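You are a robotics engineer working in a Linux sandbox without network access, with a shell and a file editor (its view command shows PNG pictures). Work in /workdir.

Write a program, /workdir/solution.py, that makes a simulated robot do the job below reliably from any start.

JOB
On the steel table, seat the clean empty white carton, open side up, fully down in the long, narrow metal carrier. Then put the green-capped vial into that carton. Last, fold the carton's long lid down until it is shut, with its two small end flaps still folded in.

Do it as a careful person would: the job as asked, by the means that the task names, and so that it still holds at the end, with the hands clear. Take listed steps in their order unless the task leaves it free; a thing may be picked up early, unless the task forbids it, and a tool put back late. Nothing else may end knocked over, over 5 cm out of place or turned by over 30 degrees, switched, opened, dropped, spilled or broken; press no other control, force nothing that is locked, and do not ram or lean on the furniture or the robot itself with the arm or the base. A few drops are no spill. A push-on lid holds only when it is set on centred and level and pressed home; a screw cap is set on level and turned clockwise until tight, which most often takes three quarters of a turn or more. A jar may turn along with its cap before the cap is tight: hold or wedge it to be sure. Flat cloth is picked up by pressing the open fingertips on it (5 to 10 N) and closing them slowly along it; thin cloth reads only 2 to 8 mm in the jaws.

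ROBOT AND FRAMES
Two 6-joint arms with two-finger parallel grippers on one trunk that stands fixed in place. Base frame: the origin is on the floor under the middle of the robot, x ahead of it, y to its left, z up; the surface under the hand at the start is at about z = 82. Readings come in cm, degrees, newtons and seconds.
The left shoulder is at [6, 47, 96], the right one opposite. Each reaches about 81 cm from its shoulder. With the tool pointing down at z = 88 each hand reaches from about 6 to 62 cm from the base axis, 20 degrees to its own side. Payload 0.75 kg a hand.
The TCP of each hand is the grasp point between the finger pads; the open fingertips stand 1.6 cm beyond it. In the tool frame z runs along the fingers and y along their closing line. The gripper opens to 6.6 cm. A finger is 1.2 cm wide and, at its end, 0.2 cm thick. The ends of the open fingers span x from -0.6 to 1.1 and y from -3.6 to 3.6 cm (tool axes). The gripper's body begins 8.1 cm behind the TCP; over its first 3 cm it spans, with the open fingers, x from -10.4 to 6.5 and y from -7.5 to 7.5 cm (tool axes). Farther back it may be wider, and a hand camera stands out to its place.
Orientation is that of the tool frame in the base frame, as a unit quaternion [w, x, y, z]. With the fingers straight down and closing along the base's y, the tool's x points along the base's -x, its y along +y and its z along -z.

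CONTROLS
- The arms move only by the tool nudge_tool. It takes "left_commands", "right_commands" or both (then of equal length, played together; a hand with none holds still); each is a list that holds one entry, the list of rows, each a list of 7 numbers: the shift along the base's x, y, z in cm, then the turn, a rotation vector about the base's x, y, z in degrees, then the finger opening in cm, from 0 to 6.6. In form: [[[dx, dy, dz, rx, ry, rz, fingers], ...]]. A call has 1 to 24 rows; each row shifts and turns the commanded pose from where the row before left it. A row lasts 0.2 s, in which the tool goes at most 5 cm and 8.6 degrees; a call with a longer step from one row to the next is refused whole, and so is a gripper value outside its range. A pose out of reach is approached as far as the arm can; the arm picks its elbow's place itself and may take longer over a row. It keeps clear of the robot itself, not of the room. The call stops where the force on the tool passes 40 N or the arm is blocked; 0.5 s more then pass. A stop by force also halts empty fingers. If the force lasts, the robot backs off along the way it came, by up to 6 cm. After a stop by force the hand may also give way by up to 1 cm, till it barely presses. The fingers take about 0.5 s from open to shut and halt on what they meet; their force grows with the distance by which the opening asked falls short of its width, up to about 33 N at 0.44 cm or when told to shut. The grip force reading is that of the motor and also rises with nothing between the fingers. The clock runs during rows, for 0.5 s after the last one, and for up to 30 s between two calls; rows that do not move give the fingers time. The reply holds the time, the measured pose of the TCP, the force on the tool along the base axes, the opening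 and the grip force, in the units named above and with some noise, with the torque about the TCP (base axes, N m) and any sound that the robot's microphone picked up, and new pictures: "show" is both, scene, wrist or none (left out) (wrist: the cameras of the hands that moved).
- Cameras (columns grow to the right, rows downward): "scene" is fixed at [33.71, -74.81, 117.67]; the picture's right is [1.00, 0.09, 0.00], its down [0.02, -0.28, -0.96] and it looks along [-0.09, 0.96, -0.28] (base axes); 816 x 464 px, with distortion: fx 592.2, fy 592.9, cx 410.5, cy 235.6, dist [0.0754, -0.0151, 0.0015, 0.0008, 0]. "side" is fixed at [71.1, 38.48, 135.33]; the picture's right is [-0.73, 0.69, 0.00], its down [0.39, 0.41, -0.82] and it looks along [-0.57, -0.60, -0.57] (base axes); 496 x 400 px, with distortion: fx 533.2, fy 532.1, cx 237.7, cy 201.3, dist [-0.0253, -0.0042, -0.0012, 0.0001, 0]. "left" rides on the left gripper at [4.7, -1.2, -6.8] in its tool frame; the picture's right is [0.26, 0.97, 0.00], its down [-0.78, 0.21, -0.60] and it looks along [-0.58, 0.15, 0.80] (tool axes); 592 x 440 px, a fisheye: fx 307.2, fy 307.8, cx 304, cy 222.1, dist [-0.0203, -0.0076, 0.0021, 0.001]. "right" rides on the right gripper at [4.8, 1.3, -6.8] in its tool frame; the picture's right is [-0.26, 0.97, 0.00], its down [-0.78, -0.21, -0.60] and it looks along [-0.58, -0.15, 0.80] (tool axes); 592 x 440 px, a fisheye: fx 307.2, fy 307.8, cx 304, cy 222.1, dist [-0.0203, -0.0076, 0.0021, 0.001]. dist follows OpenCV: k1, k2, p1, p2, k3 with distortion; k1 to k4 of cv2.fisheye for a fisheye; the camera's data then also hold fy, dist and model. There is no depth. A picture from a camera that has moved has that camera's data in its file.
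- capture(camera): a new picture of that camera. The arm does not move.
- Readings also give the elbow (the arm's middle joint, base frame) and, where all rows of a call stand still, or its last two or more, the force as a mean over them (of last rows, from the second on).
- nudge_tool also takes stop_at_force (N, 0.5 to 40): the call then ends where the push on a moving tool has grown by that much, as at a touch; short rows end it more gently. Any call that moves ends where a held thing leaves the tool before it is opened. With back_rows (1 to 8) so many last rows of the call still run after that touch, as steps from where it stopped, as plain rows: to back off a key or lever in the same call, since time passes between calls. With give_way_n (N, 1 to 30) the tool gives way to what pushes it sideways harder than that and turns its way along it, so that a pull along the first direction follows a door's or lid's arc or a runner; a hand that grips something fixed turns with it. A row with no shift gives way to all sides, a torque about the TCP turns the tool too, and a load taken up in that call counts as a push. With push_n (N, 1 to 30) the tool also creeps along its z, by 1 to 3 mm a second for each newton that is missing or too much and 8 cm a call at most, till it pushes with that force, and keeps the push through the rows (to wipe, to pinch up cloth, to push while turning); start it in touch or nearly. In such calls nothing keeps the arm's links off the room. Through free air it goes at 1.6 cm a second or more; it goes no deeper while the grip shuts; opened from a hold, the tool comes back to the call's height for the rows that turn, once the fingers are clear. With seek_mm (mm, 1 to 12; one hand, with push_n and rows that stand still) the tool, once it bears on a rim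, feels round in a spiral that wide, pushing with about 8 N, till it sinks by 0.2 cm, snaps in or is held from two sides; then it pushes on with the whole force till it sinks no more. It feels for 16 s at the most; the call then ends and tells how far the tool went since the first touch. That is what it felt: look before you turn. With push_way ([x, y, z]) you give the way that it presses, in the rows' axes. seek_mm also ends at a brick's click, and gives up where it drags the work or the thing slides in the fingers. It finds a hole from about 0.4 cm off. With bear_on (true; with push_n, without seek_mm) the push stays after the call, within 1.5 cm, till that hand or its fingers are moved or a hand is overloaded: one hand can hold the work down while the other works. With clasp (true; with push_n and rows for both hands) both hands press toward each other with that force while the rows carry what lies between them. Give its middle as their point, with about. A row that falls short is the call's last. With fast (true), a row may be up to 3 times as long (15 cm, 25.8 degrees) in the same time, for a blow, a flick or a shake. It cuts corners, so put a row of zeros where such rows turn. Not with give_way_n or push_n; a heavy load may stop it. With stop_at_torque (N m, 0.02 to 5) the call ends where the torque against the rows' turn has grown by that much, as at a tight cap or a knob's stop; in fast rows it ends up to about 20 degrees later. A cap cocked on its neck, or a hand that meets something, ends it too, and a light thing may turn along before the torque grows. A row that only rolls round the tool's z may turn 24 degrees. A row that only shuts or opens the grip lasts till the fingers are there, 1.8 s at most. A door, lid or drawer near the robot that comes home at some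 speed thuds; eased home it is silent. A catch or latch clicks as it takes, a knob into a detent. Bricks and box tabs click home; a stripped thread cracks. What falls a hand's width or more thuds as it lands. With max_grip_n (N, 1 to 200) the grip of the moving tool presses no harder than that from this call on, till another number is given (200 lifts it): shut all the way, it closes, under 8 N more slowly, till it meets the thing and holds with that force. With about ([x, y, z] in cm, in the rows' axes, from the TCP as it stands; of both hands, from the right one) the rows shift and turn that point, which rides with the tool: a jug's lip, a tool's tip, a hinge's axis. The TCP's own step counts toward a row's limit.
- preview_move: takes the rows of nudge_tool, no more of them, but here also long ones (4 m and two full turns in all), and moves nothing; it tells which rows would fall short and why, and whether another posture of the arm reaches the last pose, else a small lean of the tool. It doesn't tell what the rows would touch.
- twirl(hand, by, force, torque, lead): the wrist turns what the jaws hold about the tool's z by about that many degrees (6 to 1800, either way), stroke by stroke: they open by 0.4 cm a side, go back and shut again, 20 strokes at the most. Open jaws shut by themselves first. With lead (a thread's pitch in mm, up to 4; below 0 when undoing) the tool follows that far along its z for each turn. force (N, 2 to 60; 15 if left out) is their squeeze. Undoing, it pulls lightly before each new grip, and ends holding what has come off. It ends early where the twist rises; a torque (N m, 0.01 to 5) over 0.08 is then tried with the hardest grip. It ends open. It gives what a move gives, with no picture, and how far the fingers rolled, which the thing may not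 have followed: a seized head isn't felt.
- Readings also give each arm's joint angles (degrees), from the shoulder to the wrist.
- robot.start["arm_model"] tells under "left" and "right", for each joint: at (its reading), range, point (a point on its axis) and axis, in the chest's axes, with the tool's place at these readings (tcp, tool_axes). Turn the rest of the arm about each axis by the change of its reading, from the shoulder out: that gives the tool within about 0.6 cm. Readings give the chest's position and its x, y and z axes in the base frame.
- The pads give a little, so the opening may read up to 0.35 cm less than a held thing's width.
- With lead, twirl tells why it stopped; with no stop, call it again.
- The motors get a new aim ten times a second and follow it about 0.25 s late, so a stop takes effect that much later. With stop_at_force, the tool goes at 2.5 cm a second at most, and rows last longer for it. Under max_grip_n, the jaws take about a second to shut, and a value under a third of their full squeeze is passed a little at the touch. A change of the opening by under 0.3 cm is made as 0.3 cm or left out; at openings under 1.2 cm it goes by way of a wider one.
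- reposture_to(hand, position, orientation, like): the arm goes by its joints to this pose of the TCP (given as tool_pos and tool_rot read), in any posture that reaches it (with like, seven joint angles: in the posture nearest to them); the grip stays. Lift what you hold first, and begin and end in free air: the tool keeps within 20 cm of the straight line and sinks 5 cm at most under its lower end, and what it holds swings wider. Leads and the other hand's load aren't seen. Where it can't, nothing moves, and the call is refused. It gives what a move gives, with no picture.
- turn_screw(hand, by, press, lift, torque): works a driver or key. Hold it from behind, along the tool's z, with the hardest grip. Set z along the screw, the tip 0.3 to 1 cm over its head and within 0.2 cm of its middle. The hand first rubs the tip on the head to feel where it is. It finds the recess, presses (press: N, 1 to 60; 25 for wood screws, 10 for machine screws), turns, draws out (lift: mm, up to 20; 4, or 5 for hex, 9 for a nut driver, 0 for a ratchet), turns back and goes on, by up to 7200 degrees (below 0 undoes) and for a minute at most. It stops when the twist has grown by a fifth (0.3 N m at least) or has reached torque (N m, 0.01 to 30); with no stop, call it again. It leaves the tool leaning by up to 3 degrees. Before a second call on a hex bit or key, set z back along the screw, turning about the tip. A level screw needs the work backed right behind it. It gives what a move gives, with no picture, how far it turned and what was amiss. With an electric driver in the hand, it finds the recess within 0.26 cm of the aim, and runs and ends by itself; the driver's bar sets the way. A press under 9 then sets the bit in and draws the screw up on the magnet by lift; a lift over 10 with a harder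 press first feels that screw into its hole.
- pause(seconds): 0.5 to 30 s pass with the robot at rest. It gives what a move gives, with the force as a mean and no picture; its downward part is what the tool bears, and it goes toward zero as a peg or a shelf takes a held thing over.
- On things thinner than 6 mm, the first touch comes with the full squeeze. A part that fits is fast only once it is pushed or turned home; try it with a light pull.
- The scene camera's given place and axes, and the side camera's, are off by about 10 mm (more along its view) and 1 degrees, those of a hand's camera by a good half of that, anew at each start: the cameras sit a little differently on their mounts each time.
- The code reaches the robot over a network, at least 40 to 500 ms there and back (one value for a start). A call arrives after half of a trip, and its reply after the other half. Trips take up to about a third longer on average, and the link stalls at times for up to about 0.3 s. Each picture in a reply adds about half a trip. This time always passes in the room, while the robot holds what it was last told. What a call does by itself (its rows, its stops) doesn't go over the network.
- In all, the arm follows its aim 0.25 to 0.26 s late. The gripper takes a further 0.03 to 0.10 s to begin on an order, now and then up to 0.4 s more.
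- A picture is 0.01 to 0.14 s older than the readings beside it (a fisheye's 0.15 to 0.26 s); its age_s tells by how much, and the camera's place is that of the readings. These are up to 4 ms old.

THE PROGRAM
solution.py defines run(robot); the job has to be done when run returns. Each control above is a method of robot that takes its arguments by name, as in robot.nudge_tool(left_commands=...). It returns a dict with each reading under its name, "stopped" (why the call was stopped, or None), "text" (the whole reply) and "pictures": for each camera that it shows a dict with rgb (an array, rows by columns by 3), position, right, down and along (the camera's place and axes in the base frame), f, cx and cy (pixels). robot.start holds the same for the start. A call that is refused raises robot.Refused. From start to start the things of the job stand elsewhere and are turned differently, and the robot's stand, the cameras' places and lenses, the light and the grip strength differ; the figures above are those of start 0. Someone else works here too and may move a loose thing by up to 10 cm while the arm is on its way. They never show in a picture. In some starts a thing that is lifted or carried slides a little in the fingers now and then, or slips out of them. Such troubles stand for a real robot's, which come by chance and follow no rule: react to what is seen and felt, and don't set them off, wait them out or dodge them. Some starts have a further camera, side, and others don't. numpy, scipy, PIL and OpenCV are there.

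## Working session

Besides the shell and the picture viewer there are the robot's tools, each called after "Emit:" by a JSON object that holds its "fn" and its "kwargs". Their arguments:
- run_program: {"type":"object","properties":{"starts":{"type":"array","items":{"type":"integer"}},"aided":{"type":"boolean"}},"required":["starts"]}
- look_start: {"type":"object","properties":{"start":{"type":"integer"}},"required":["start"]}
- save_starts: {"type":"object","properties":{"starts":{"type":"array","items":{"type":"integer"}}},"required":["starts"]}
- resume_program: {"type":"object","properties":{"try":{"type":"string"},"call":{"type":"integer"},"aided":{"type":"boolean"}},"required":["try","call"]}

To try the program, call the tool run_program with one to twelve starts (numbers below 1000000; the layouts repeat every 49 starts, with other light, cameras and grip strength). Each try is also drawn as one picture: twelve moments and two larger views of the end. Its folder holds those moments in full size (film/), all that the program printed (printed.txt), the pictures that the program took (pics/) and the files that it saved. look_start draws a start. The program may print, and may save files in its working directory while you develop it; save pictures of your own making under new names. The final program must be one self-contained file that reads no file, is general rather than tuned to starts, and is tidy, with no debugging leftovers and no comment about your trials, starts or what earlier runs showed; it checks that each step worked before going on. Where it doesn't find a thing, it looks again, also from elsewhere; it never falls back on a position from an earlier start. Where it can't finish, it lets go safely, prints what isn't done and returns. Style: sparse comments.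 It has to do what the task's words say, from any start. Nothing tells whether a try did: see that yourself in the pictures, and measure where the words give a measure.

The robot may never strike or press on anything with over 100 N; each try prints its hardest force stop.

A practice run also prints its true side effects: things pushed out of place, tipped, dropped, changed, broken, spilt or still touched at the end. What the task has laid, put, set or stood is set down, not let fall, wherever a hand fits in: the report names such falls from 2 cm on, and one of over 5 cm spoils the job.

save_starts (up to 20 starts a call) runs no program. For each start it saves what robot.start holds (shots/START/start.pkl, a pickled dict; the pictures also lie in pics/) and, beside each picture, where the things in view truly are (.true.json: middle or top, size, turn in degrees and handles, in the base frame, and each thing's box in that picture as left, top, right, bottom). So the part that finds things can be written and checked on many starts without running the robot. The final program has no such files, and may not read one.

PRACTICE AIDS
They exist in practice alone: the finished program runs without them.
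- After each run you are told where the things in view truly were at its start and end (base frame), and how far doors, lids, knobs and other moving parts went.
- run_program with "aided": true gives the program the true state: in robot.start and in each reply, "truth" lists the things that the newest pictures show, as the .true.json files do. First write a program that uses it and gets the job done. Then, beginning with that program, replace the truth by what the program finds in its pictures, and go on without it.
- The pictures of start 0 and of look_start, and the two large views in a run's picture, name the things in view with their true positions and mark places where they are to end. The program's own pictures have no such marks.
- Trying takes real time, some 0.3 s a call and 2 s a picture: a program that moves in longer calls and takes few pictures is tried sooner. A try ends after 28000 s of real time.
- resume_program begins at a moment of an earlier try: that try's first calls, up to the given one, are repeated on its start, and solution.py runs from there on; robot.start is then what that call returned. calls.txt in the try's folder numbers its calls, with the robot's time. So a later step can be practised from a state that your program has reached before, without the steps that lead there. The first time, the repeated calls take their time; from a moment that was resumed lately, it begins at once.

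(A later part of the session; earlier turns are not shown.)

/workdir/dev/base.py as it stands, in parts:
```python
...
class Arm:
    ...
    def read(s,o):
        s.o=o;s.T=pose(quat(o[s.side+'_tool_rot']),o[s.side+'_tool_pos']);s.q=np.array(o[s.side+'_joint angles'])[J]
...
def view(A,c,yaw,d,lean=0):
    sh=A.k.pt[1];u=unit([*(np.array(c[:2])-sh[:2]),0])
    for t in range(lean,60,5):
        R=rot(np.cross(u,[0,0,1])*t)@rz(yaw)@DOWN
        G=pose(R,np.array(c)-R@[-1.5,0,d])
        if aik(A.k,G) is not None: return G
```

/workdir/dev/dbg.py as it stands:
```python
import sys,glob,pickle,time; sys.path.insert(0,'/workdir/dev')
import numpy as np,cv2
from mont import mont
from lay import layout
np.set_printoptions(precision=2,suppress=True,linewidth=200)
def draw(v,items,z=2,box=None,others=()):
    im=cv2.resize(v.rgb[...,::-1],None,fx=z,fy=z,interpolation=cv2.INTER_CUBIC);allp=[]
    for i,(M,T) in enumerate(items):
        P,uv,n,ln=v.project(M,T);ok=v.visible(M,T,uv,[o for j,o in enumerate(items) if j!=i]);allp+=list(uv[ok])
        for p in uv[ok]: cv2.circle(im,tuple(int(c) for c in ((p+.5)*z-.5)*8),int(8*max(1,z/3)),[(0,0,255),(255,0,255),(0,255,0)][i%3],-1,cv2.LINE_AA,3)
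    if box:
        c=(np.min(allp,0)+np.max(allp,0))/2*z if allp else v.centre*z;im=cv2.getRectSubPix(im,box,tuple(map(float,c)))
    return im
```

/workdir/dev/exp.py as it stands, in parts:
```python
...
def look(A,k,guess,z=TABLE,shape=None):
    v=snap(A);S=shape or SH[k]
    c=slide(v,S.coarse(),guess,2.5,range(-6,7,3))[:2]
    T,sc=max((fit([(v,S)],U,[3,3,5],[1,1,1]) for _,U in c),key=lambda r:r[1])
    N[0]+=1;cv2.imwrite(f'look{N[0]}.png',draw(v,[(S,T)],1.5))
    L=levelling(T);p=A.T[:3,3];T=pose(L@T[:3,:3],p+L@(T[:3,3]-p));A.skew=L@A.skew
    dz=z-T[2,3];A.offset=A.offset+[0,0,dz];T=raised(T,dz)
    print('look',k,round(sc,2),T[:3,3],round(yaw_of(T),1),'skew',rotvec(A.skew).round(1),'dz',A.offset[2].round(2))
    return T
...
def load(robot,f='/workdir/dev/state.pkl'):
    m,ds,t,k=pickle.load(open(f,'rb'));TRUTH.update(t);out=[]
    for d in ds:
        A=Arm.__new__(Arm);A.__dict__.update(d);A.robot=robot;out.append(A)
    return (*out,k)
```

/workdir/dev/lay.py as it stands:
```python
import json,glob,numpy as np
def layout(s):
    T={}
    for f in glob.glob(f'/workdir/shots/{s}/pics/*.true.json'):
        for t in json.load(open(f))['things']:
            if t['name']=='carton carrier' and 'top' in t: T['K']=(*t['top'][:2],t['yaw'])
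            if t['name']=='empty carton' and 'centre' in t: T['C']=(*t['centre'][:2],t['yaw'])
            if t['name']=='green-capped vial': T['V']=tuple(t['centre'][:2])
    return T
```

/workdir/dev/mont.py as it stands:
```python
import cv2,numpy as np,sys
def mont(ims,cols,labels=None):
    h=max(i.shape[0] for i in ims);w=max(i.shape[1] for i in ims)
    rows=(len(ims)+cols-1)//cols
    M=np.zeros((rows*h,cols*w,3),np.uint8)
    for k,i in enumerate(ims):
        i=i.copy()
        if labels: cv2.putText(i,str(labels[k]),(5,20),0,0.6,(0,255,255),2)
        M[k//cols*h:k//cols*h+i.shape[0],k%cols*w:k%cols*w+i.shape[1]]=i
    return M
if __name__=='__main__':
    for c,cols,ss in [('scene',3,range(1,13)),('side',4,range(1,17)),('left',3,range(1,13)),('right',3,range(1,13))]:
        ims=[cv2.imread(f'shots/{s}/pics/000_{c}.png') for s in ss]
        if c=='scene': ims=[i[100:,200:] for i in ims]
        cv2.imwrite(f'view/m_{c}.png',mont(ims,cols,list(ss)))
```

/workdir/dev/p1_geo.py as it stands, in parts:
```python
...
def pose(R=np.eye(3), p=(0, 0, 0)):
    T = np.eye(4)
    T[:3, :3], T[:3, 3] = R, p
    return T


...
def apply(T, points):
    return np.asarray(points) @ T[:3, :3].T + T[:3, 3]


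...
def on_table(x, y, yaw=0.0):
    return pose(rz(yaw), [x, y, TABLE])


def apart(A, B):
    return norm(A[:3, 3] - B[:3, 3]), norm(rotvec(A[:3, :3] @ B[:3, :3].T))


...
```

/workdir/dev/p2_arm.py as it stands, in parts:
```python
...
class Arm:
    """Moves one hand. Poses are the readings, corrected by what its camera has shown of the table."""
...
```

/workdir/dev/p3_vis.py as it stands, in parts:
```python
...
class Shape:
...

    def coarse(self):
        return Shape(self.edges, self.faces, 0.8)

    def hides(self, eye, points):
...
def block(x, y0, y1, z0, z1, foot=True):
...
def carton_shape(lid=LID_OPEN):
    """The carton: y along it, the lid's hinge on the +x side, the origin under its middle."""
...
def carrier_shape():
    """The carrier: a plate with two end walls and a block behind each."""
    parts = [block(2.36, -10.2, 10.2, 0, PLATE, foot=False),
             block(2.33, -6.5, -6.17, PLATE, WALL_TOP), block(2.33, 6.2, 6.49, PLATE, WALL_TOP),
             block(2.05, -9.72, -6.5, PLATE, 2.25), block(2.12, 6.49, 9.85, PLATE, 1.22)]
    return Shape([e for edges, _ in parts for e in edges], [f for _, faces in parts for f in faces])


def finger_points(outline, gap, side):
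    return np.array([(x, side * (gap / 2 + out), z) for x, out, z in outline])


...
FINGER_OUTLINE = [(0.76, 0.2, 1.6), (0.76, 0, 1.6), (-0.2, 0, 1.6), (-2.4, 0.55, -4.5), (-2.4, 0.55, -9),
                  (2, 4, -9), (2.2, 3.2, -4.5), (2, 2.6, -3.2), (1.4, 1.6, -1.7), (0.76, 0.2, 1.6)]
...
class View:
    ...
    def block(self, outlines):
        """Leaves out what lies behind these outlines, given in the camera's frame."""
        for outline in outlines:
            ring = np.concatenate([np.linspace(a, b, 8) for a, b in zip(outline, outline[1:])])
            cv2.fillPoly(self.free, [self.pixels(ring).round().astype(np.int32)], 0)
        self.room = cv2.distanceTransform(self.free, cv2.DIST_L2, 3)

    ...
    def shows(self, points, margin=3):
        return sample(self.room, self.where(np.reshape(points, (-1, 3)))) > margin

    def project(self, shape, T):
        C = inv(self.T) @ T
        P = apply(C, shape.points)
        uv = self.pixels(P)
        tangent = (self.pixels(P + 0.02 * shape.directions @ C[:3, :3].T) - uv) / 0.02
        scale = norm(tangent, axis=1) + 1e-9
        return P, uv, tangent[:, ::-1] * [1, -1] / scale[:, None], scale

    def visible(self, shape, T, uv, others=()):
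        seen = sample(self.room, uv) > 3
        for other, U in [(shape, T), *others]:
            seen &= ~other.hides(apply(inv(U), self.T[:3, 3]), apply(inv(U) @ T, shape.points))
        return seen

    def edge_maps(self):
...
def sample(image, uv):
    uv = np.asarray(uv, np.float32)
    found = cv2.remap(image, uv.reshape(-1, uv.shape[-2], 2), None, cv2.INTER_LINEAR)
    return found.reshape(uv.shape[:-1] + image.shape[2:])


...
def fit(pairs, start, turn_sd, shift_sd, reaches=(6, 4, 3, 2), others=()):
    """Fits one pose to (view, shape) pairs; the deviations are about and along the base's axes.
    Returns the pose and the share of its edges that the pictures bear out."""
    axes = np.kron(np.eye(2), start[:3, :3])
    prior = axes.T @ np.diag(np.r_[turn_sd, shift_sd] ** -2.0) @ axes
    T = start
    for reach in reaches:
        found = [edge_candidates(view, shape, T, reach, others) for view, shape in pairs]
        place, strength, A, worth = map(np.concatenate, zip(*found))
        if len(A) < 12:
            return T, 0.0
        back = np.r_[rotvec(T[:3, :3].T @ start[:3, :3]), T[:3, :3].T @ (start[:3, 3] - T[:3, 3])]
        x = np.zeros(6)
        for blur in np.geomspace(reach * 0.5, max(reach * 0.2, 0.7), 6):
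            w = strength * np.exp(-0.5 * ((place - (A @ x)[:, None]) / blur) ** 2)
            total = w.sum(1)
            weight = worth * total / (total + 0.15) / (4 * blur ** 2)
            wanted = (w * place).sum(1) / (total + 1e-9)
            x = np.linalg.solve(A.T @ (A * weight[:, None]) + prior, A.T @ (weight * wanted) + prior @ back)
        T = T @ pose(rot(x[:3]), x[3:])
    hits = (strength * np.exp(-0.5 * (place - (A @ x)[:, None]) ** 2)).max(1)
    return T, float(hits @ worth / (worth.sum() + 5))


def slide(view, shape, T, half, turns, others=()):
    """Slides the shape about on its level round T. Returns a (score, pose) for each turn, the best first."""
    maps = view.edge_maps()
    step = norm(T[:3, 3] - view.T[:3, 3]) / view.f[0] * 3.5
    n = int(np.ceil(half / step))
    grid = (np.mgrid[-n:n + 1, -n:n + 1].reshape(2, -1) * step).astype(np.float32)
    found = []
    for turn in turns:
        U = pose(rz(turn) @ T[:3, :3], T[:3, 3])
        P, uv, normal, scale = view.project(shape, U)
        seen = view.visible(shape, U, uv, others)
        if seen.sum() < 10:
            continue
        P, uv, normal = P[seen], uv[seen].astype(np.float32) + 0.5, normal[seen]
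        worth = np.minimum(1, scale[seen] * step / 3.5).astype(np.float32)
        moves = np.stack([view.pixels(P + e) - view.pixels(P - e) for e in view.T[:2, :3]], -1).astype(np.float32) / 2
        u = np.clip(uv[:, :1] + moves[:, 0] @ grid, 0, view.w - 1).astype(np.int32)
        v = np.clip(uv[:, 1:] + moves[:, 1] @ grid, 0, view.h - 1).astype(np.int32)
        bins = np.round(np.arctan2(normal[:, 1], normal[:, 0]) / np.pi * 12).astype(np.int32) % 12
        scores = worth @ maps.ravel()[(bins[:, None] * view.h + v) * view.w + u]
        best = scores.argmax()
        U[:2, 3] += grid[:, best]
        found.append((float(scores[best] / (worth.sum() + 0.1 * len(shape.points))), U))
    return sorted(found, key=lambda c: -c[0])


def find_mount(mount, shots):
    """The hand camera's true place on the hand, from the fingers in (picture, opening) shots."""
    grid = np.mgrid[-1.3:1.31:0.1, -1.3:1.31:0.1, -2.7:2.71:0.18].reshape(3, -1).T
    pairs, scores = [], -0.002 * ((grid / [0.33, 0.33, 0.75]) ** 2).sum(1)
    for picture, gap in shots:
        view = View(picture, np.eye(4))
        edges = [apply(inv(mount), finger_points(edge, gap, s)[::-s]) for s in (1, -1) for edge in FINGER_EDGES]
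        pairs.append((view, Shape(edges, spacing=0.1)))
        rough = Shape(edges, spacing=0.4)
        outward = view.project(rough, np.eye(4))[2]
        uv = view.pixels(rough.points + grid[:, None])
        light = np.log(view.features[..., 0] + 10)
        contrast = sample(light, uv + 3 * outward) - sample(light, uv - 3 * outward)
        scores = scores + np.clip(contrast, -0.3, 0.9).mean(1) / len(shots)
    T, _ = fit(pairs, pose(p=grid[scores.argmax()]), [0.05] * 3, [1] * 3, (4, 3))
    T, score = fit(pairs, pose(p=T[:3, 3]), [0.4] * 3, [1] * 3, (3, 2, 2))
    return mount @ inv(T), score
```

View /workdir/view/a.png

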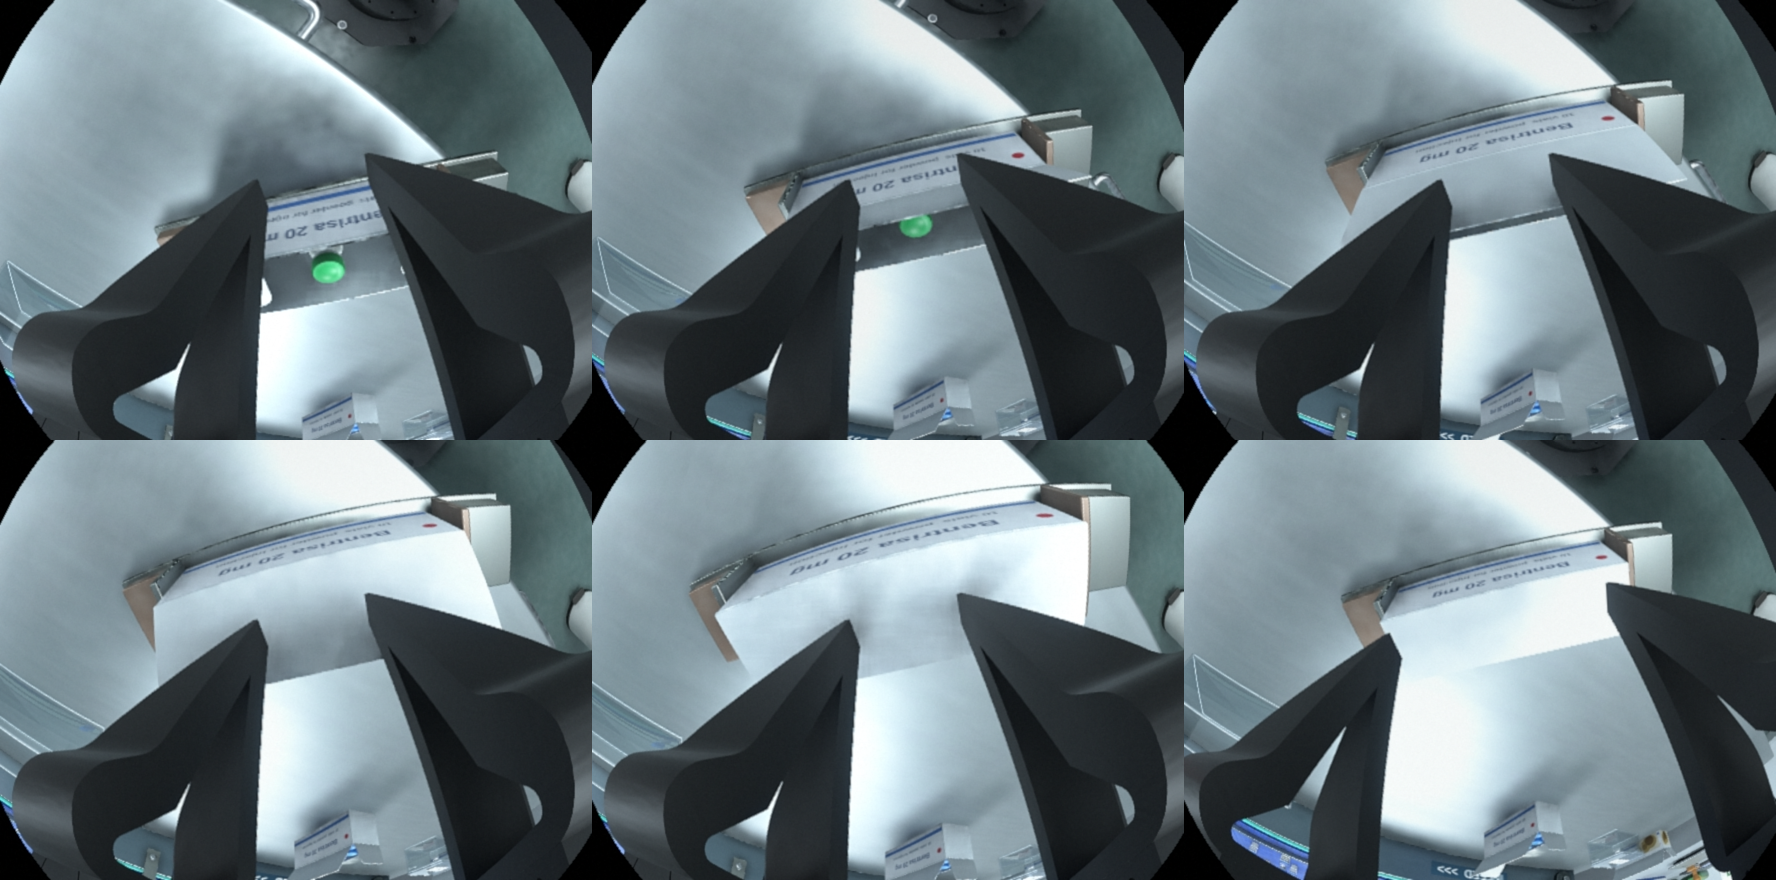

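```bash
cd /workdir; python3 - <<'E'
s=open('dev/p3_vis.py').read()
s=s.replace("""        P, uv, normal, scale = view.project(shape, U)
        seen = view.visible(shape, U, uv, others)
        if seen.sum() < 10:
            continue
""","""        P, uv, normal, scale = view.project(shape, U)
        seen = view.unhidden(shape, U, others)
        if seen.sum() < 10:
            continue
""")
s=s.replace("""    def visible(self, shape, T, uv, others=()):
        seen = sample(self.room, uv) > 3
        for other, U in [(shape, T), *others]:
            seen &= ~other.hides(apply(inv(U), self.T[:3, 3]), apply(inv(U) @ T, shape.points))
        return seen
""","""    def unhidden(self, shape, T, others=()):
        hidden = [other.hides(apply(inv(U), self.T[:3, 3]), apply(inv(U) @ T, shape.points))
                  for other, U in [(shape, T), *others]]
        return ~np.any(hidden, 0)

    def visible(self, shape, T, uv, others=()):
        return (sample(self.room, uv) > 3) & self.unhidden(shape, T, others)
""")
s=s.replace('''def find_mount(''','''def distinct(found, count):
    kept = []
    for score, T in sorted(found, key=lambda c: -c[0]):
        if len(kept) < count and all(far > 2.5 or turn > 20 for far, turn in (apart(T, U) for _, U in kept)):
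            kept.append((score, T))
    return kept


def match(view, shape, guess, half, turns, others=(), tilt_sd=3.0, height_sd=1.0):
    """The best (score, pose) of the shape near the guess."""
    starts = slide(view, shape.coarse, guess, half, turns, others)[:2]
    fits = [fit([(view, shape)], T, [tilt_sd, tilt_sd, 5], [1, 1, height_sd], others=others) for _, T in starts]
    return max(fits, key=lambda c: c[0], default=(0.0, guess))


def scan(view, shape, tiles, half, count=4):
    """Looks for the shape at any turn round each of the tiles' poses."""
    found = []
    for T in tiles:
        corners = apply(pose(p=T[:3, 3]), [(0, 0, 2), (4, 4, 2), (-4, 4, 2), (4, -4, 2), (-4, -4, 2)])
        if view.shows(corners).sum() >= 2:
            found += distinct(slide(view, shape.coarse, T, half, range(0, 360, 6))[:8], 2)
    found = [match(view, shape, T, 1.5, (-3, 0, 3), tilt_sd=2.0) for _, T in distinct(found, 2 * count)]
    return distinct(found, count)


def find_mount(''')
s=s.replace("""    def coarse(self):
        return""","""    @cached_property
    def coarse(self):
        return""")
s=s.replace("            return T, 0.0\n","            return 0.0, T\n").replace("return T, float(hits @ worth / (worth.sum() + 5))","return float(hits @ worth / (worth.sum() + 5)), T")
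s=s.replace("Returns the pose and the share of its edges that the pictures bear out.","Returns the share of the edges that the pictures bear out, and the pose.")
s=s.replace("T, _ = fit(pairs","_, T = fit(pairs").replace("T, score = fit(pairs","score, T = fit(pairs")
open('dev/p3_vis.py','w').write(s)
s=open('dev/p1_geo.py').read()
open('dev/p1_geo.py','w').write("from functools import cached_property\n\n"+s)
s=open('dev/exp.py').read()
s=s.replace("S.coarse()","S.coarse").replace("T,sc=max((fit([(v,S)],U,[3,3,5],[1,1,1]) for _,U in c),key=lambda r:r[1])","sc,T=max((fit([(v,S)],U,[3,3,5],[1,1,1]) for _,U in c),key=lambda r:r[0])")
open('dev/exp.py','w').write(s)
E
cat > dev/t6.py <<'E'
from dbg import *
from p3_vis import *
cv2.setNumThreads(1)
SH={'C':carton_shape(),'K':carrier_shape()}
def start_views(s):
    st=pickle.load(open(f'/workdir/shots/{s}/start.pkl','rb'));out={}
    for n,p in st['pictures'].items():
        if n in('left','right'):
            A=Arm(type('R',(),{'start':st}),n);M,sc=find_mount(A.mount,[(p,A.gap)])
            v=View(p,A.T@M);v.block([apply(inv(M),finger_points(FINGER_OUTLINE,A.gap,s)) for s in(1,-1)]);v.ms=sc
        else: v=View(p)
        out[n]=v
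    return out
if __name__=='__main__':
  tiles=[on_table(x,y) for x in range(23,64,10) for y in range(-25,26,10)]
  R={}
  for s in range(int(sys.argv[1]),49,2):
    l=layout(s);t=time.time();line=f'{s:2}'
    V=start_views(s)
    for k in 'CK':
        T0=on_table(*l[k]);line+=' |'+k
        for n,v in V.items():
            c=scan(v,SH[k],tiles,5.5);R[s,k,n]=c
            good=[sc for sc,T in c if apart(T,T0)[0]<3.5 and apart(T,T0)[1]<10];bad=[sc for sc,T in c if apart(T,T0)[0]>=3.5]
            line+=f' {n[:2]} {max(good,default=0)*100:2.0f}/{max(bad,default=0)*100:2.0f}'
    print(line,round(time.time()-t),[round(V[n].ms,2) for n in('left','right')],flush=True)
  pickle.dump(R,open(f'dev/scan{sys.argv[1]}.pkl','wb'))
E
export OMP_NUM_THREADS=1; python3 dev/t6.py 0 > /tmp/a0 & python3 dev/t6.py 1 > /tmp/a1; wait; sort -n /tmp/a0 /tmp/a1
```

```text
 0 |C sc 77/77 ri 75/58 le 75/62 si 76/50 |K sc 78/53 ri 68/44 le  0/56 si 72/40 13 [0.94, 0.94]
 1 |C sc 72/81 ri  0/61 le 82/77 si 78/64 |K sc 70/47 ri 75/47 le 63/55 si 68/46 12 [0.94, 0.94]
 2 |C sc  0/74 ri  0/67 le 84/59 si 81/79 |K sc 68/66 ri 78/54 le 73/49 si 80/39 11 [0.92, 0.95]
 3 |C sc 77/76 ri  0/61 le 82/77 si 83/44 |K sc 76/44 ri  0/76 le  0/45 si 76/47 11 [0.94, 0.95]
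 4 |C sc 84/79 ri 82/63 le 84/71 si 71/81 |K sc 83/62 ri 71/57 le 66/55 si 71/59 12 [0.95, 0.95]
 5 |C sc 82/59 ri 78/56 le 81/70 si 75/79 |K sc 75/48 ri 70/52 le 63/50 si 71/48 12 [0.94, 0.94]
 6 |C sc  0/68 ri  0/61 le 79/68 si 82/55 |K sc 63/48 ri 69/52 le 75/56 si 73/38 12 [0.94, 0.94]
 7 |C sc 81/79 ri  0/66 le 86/76 si 80/78 |K sc 73/44 ri  0/51 le 69/45 si 76/49 13 [0.94, 0.95]
 8 |C sc 82/74 ri  0/57 le 80/76 si 78/77 |K sc 76/50 ri 74/55 le  0/56 si 73/41 13 [0.71, 0.95]
 9 |C sc 77/55 ri 88/52 le 80/44 si 82/52 |K sc 67/45 ri 75/46 le 59/48 si 59/38 12 [0.9, 0.95]
10 |C sc 75/73 ri 88/61 le 85/70 si 73/64 |K sc 71/48 ri 68/47 le  0/69 si 70/32 11 [0.92, 0.95]
11 |C sc 77/73 ri  0/58 le 80/74 si 81/78 |K sc 76/57 ri  0/56 le 73/45 si 73/38 10 [0.95, 0.94]
12 |C sc  0/84 ri  0/61 le 85/77 si 78/56 |K sc  0/72 ri 75/60 le 72/59 si 73/49 12 [0.94, 0.94]
13 |C sc 76/83 ri 85/65 le 83/70 si 74/50 |K sc 74/47 ri 80/52 le  0/75 si 76/43 12 [0.94, 0.95]
14 |C sc 82/52 ri 78/56 le 77/72 si 74/83 |K sc 65/48 ri 77/43 le 75/54 si 71/42 11 [0.94, 0.95]
15 |C sc 80/50 ri  0/67 le 82/62 si 75/78 |K sc 73/60 ri  0/45 le 70/52 si 73/52 8 [0.92, 0.88]
16 |C sc 83/76 ri  0/57 le 80/76 si 82/73 |K sc 79/46 ri 85/56 le 79/57 si 73/45 13 [0.95, 0.94]
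17 |C sc 70/73 ri 76/61 le 57/66 si 75/76 |K sc  0/57 ri 73/70 le  0/46 si 67/46 11 [0.91, 0.96]
18 |C sc 76/59 ri  0/69 le 84/50 si 65/76 |K sc 75/39 ri 71/57 le  0/41 si 73/37 12 [0.95, 0.95]
19 |C sc 83/73 ri  0/69 le 83/72 si 76/77 |K sc 70/51 ri 70/49 le  0/51 si 66/35 12 [0.91, 0.95]
20 |C sc 79/81 ri 81/52 le 86/82 si 76/63 |K sc 82/58 ri 77/45 le 67/46 si 71/49 10 [0.95, 0.92]
21 |C sc 77/77 ri  0/59 le 85/71 si 81/84 |K sc 78/57 ri 73/54 le 69/51 si 76/48 11 [0.94, 0.95]
22 |C sc 70/71 ri  0/71 le 74/77 si 79/74 |K sc  0/72 ri  0/39 le  0/46 si 72/55 10 [0.93, 0.92]
23 |C sc 84/80 ri  0/72 le 77/73 si 76/60 |K sc 80/64 ri 62/54 le  0/51 si 74/44 12 [0.92, 0.95]
24 |C sc 78/51 ri 87/58 le 77/76 si 73/82 |K sc 75/43 ri 82/64 le 71/43 si 72/37 13 [0.95, 0.95]
25 |C sc 79/84 ri  0/58 le 80/79 si 73/59 |K sc 78/55 ri 77/53 le  0/54 si 72/42 12 [0.95, 0.95]
26 |C sc 81/69 ri 81/56 le 81/75 si 81/67 |K sc 71/54 ri 72/52 le  0/54 si 73/48 12 [0.95, 0.94]
27 |C sc 77/79 ri  0/71 le 82/50 si  0/74 |K sc  0/76 ri  0/36 le 62/44 si 76/47 10 [0.91, 0.94]
28 |C sc 76/60 ri  0/65 le  0/68 si 72/69 |K sc 73/52 ri 80/53 le 67/45 si 80/46 12 [0.92, 0.94]
29 |C sc 74/85 ri 78/60 le 80/76 si 70/72 |K sc 77/54 ri 80/53 le  0/43 si 71/52 11 [0.91, 0.95]
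30 |C sc 75/62 ri 75/62 le 80/76 si 71/76 |K sc 78/50 ri 80/51 le 71/45 si 77/53 13 [0.95, 0.95]
31 |C sc 76/78 ri  0/55 le 76/71 si 69/55 |K sc 75/51 ri  0/45 le  0/58 si 75/48 12 [0.93, 0.95]
32 |C sc 84/48 ri  0/64 le 45/72 si 79/77 |K sc 65/41 ri 69/51 le  0/43 si 77/46 11 [0.95, 0.95]
33 |C sc 81/78 ri  0/70 le 76/75 si 83/55 |K sc 74/44 ri 68/54 le  0/54 si 76/38 11 [0.9, 0.93]
34 |C sc 76/35 ri 84/54 le 84/30 si 76/39 |K sc 75/44 ri 76/46 le  0/38 si 73/52 11 [0.87, 0.95]
35 |C sc 78/58 ri 85/57 le 57/74 si 86/64 |K sc 75/53 ri 76/50 le 72/45 si 76/53 11 [0.94, 0.95]
36 |C sc 80/74 ri 82/58 le 88/45 si 75/74 |K sc 69/50 ri 72/54 le 69/44 si 71/48 12 [0.92, 0.95]
37 |C sc 83/58 ri 82/51 le 85/77 si 77/65 |K sc 52/49 ri 65/43 le 61/53 si 73/41 12 [0.95, 0.95]
38 |C sc 81/78 ri 76/63 le 84/71 si 78/59 |K sc 76/51 ri 78/44 le 69/52 si 72/55 11 [0.94, 0.94]
39 |C sc 83/81 ri  0/58 le 79/70 si 80/80 |K sc 75/48 ri 80/46 le 68/39 si 78/45 12 [0.94, 0.94]
40 |C sc 81/73 ri 79/66 le 84/ 0 si 84/55 |K sc 74/51 ri 55/51 le 68/33 si 73/43 13 [0.93, 0.95]
41 |C sc 76/71 ri 87/63 le 81/70 si 76/73 |K sc 78/45 ri 78/71 le 64/44 si 70/43 11 [0.94, 0.95]
42 |C sc 76/63 ri 83/54 le 83/69 si 87/45 |K sc 74/40 ri 76/66 le 63/40 si 66/34 12 [0.95, 0.95]
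43 |C sc 68/74 ri  0/56 le  0/79 si 71/60 |K sc 75/47 ri  0/34 le  0/47 si 68/45 9 [0.9, 0.94]
44 |C sc 78/66 ri 80/56 le  0/82 si 81/60 |K sc 79/47 ri 79/47 le  0/49 si 75/43 11 [0.93, 0.95]
45 |C sc 79/75 ri 80/58 le 81/69 si 82/78 |K sc 80/43 ri 73/51 le 66/52 si 74/47 11 [0.94, 0.95]
46 |C sc 81/62 ri 83/64 le 79/71 si 80/62 |K sc 79/52 ri 73/47 le 80/52 si 70/43 12 [0.94, 0.95]
47 |C sc 83/59 ri  0/62 le 79/71 si 81/56 |K sc 85/52 ri 74/52 le 58/44 si 67/43 12 [0.91, 0.95]
48 |C sc 86/76 ri 83/76 le 80/72 si 81/54 |K sc 75/51 ri 71/44 le 58/40 si 71/42 11 [0.93, 0.94]
```

```bash
cd /workdir; ls runs/013_start3/pics | grep png | tr '\n' ' '; cat runs/013_start3/pics/017_left.json; python3 -c "
import sys,glob;sys.path.insert(0,'dev')
from mont import *
f=sorted(glob.glob('runs/013_start3/pics/*left.png'))
ims=[cv2.resize(cv2.imread(f[i]),None,fx=1.5,fy=1.5,interpolation=cv2.INTER_CUBIC) for i in (2,3,5,9)]
cv2.imwrite('view/a.png',mont(ims,2))"
```

```text
000_left.png 000_right.png 000_scene.png 000_side.png 007_left.png 012_left.png 015_left.png 017_left.png 020_left.png 022_left.png 027_left.png 030_left.png 032_left.png 039_left.png 044_right.png 049_right.png 051_right.png 054_right.png 057_right.png 059_right.png 063_right.png 065_right.png 068_right.png 073_right.png {"position": [30.79, 17.13, 91.55], "right": [0.1945, 0.9753, -0.1042], "down": [0.6274, -0.0421, 0.7776], "along": [0.754, -0.2167, -0.6201], "f": 307.2, "cx": 304.0, "cy": 222.1, "fy": 307.8, "dist": [-0.0203, -0.0076, 0.0021, 0.001], "model": "fisheye", "age_s": 0.184}
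```

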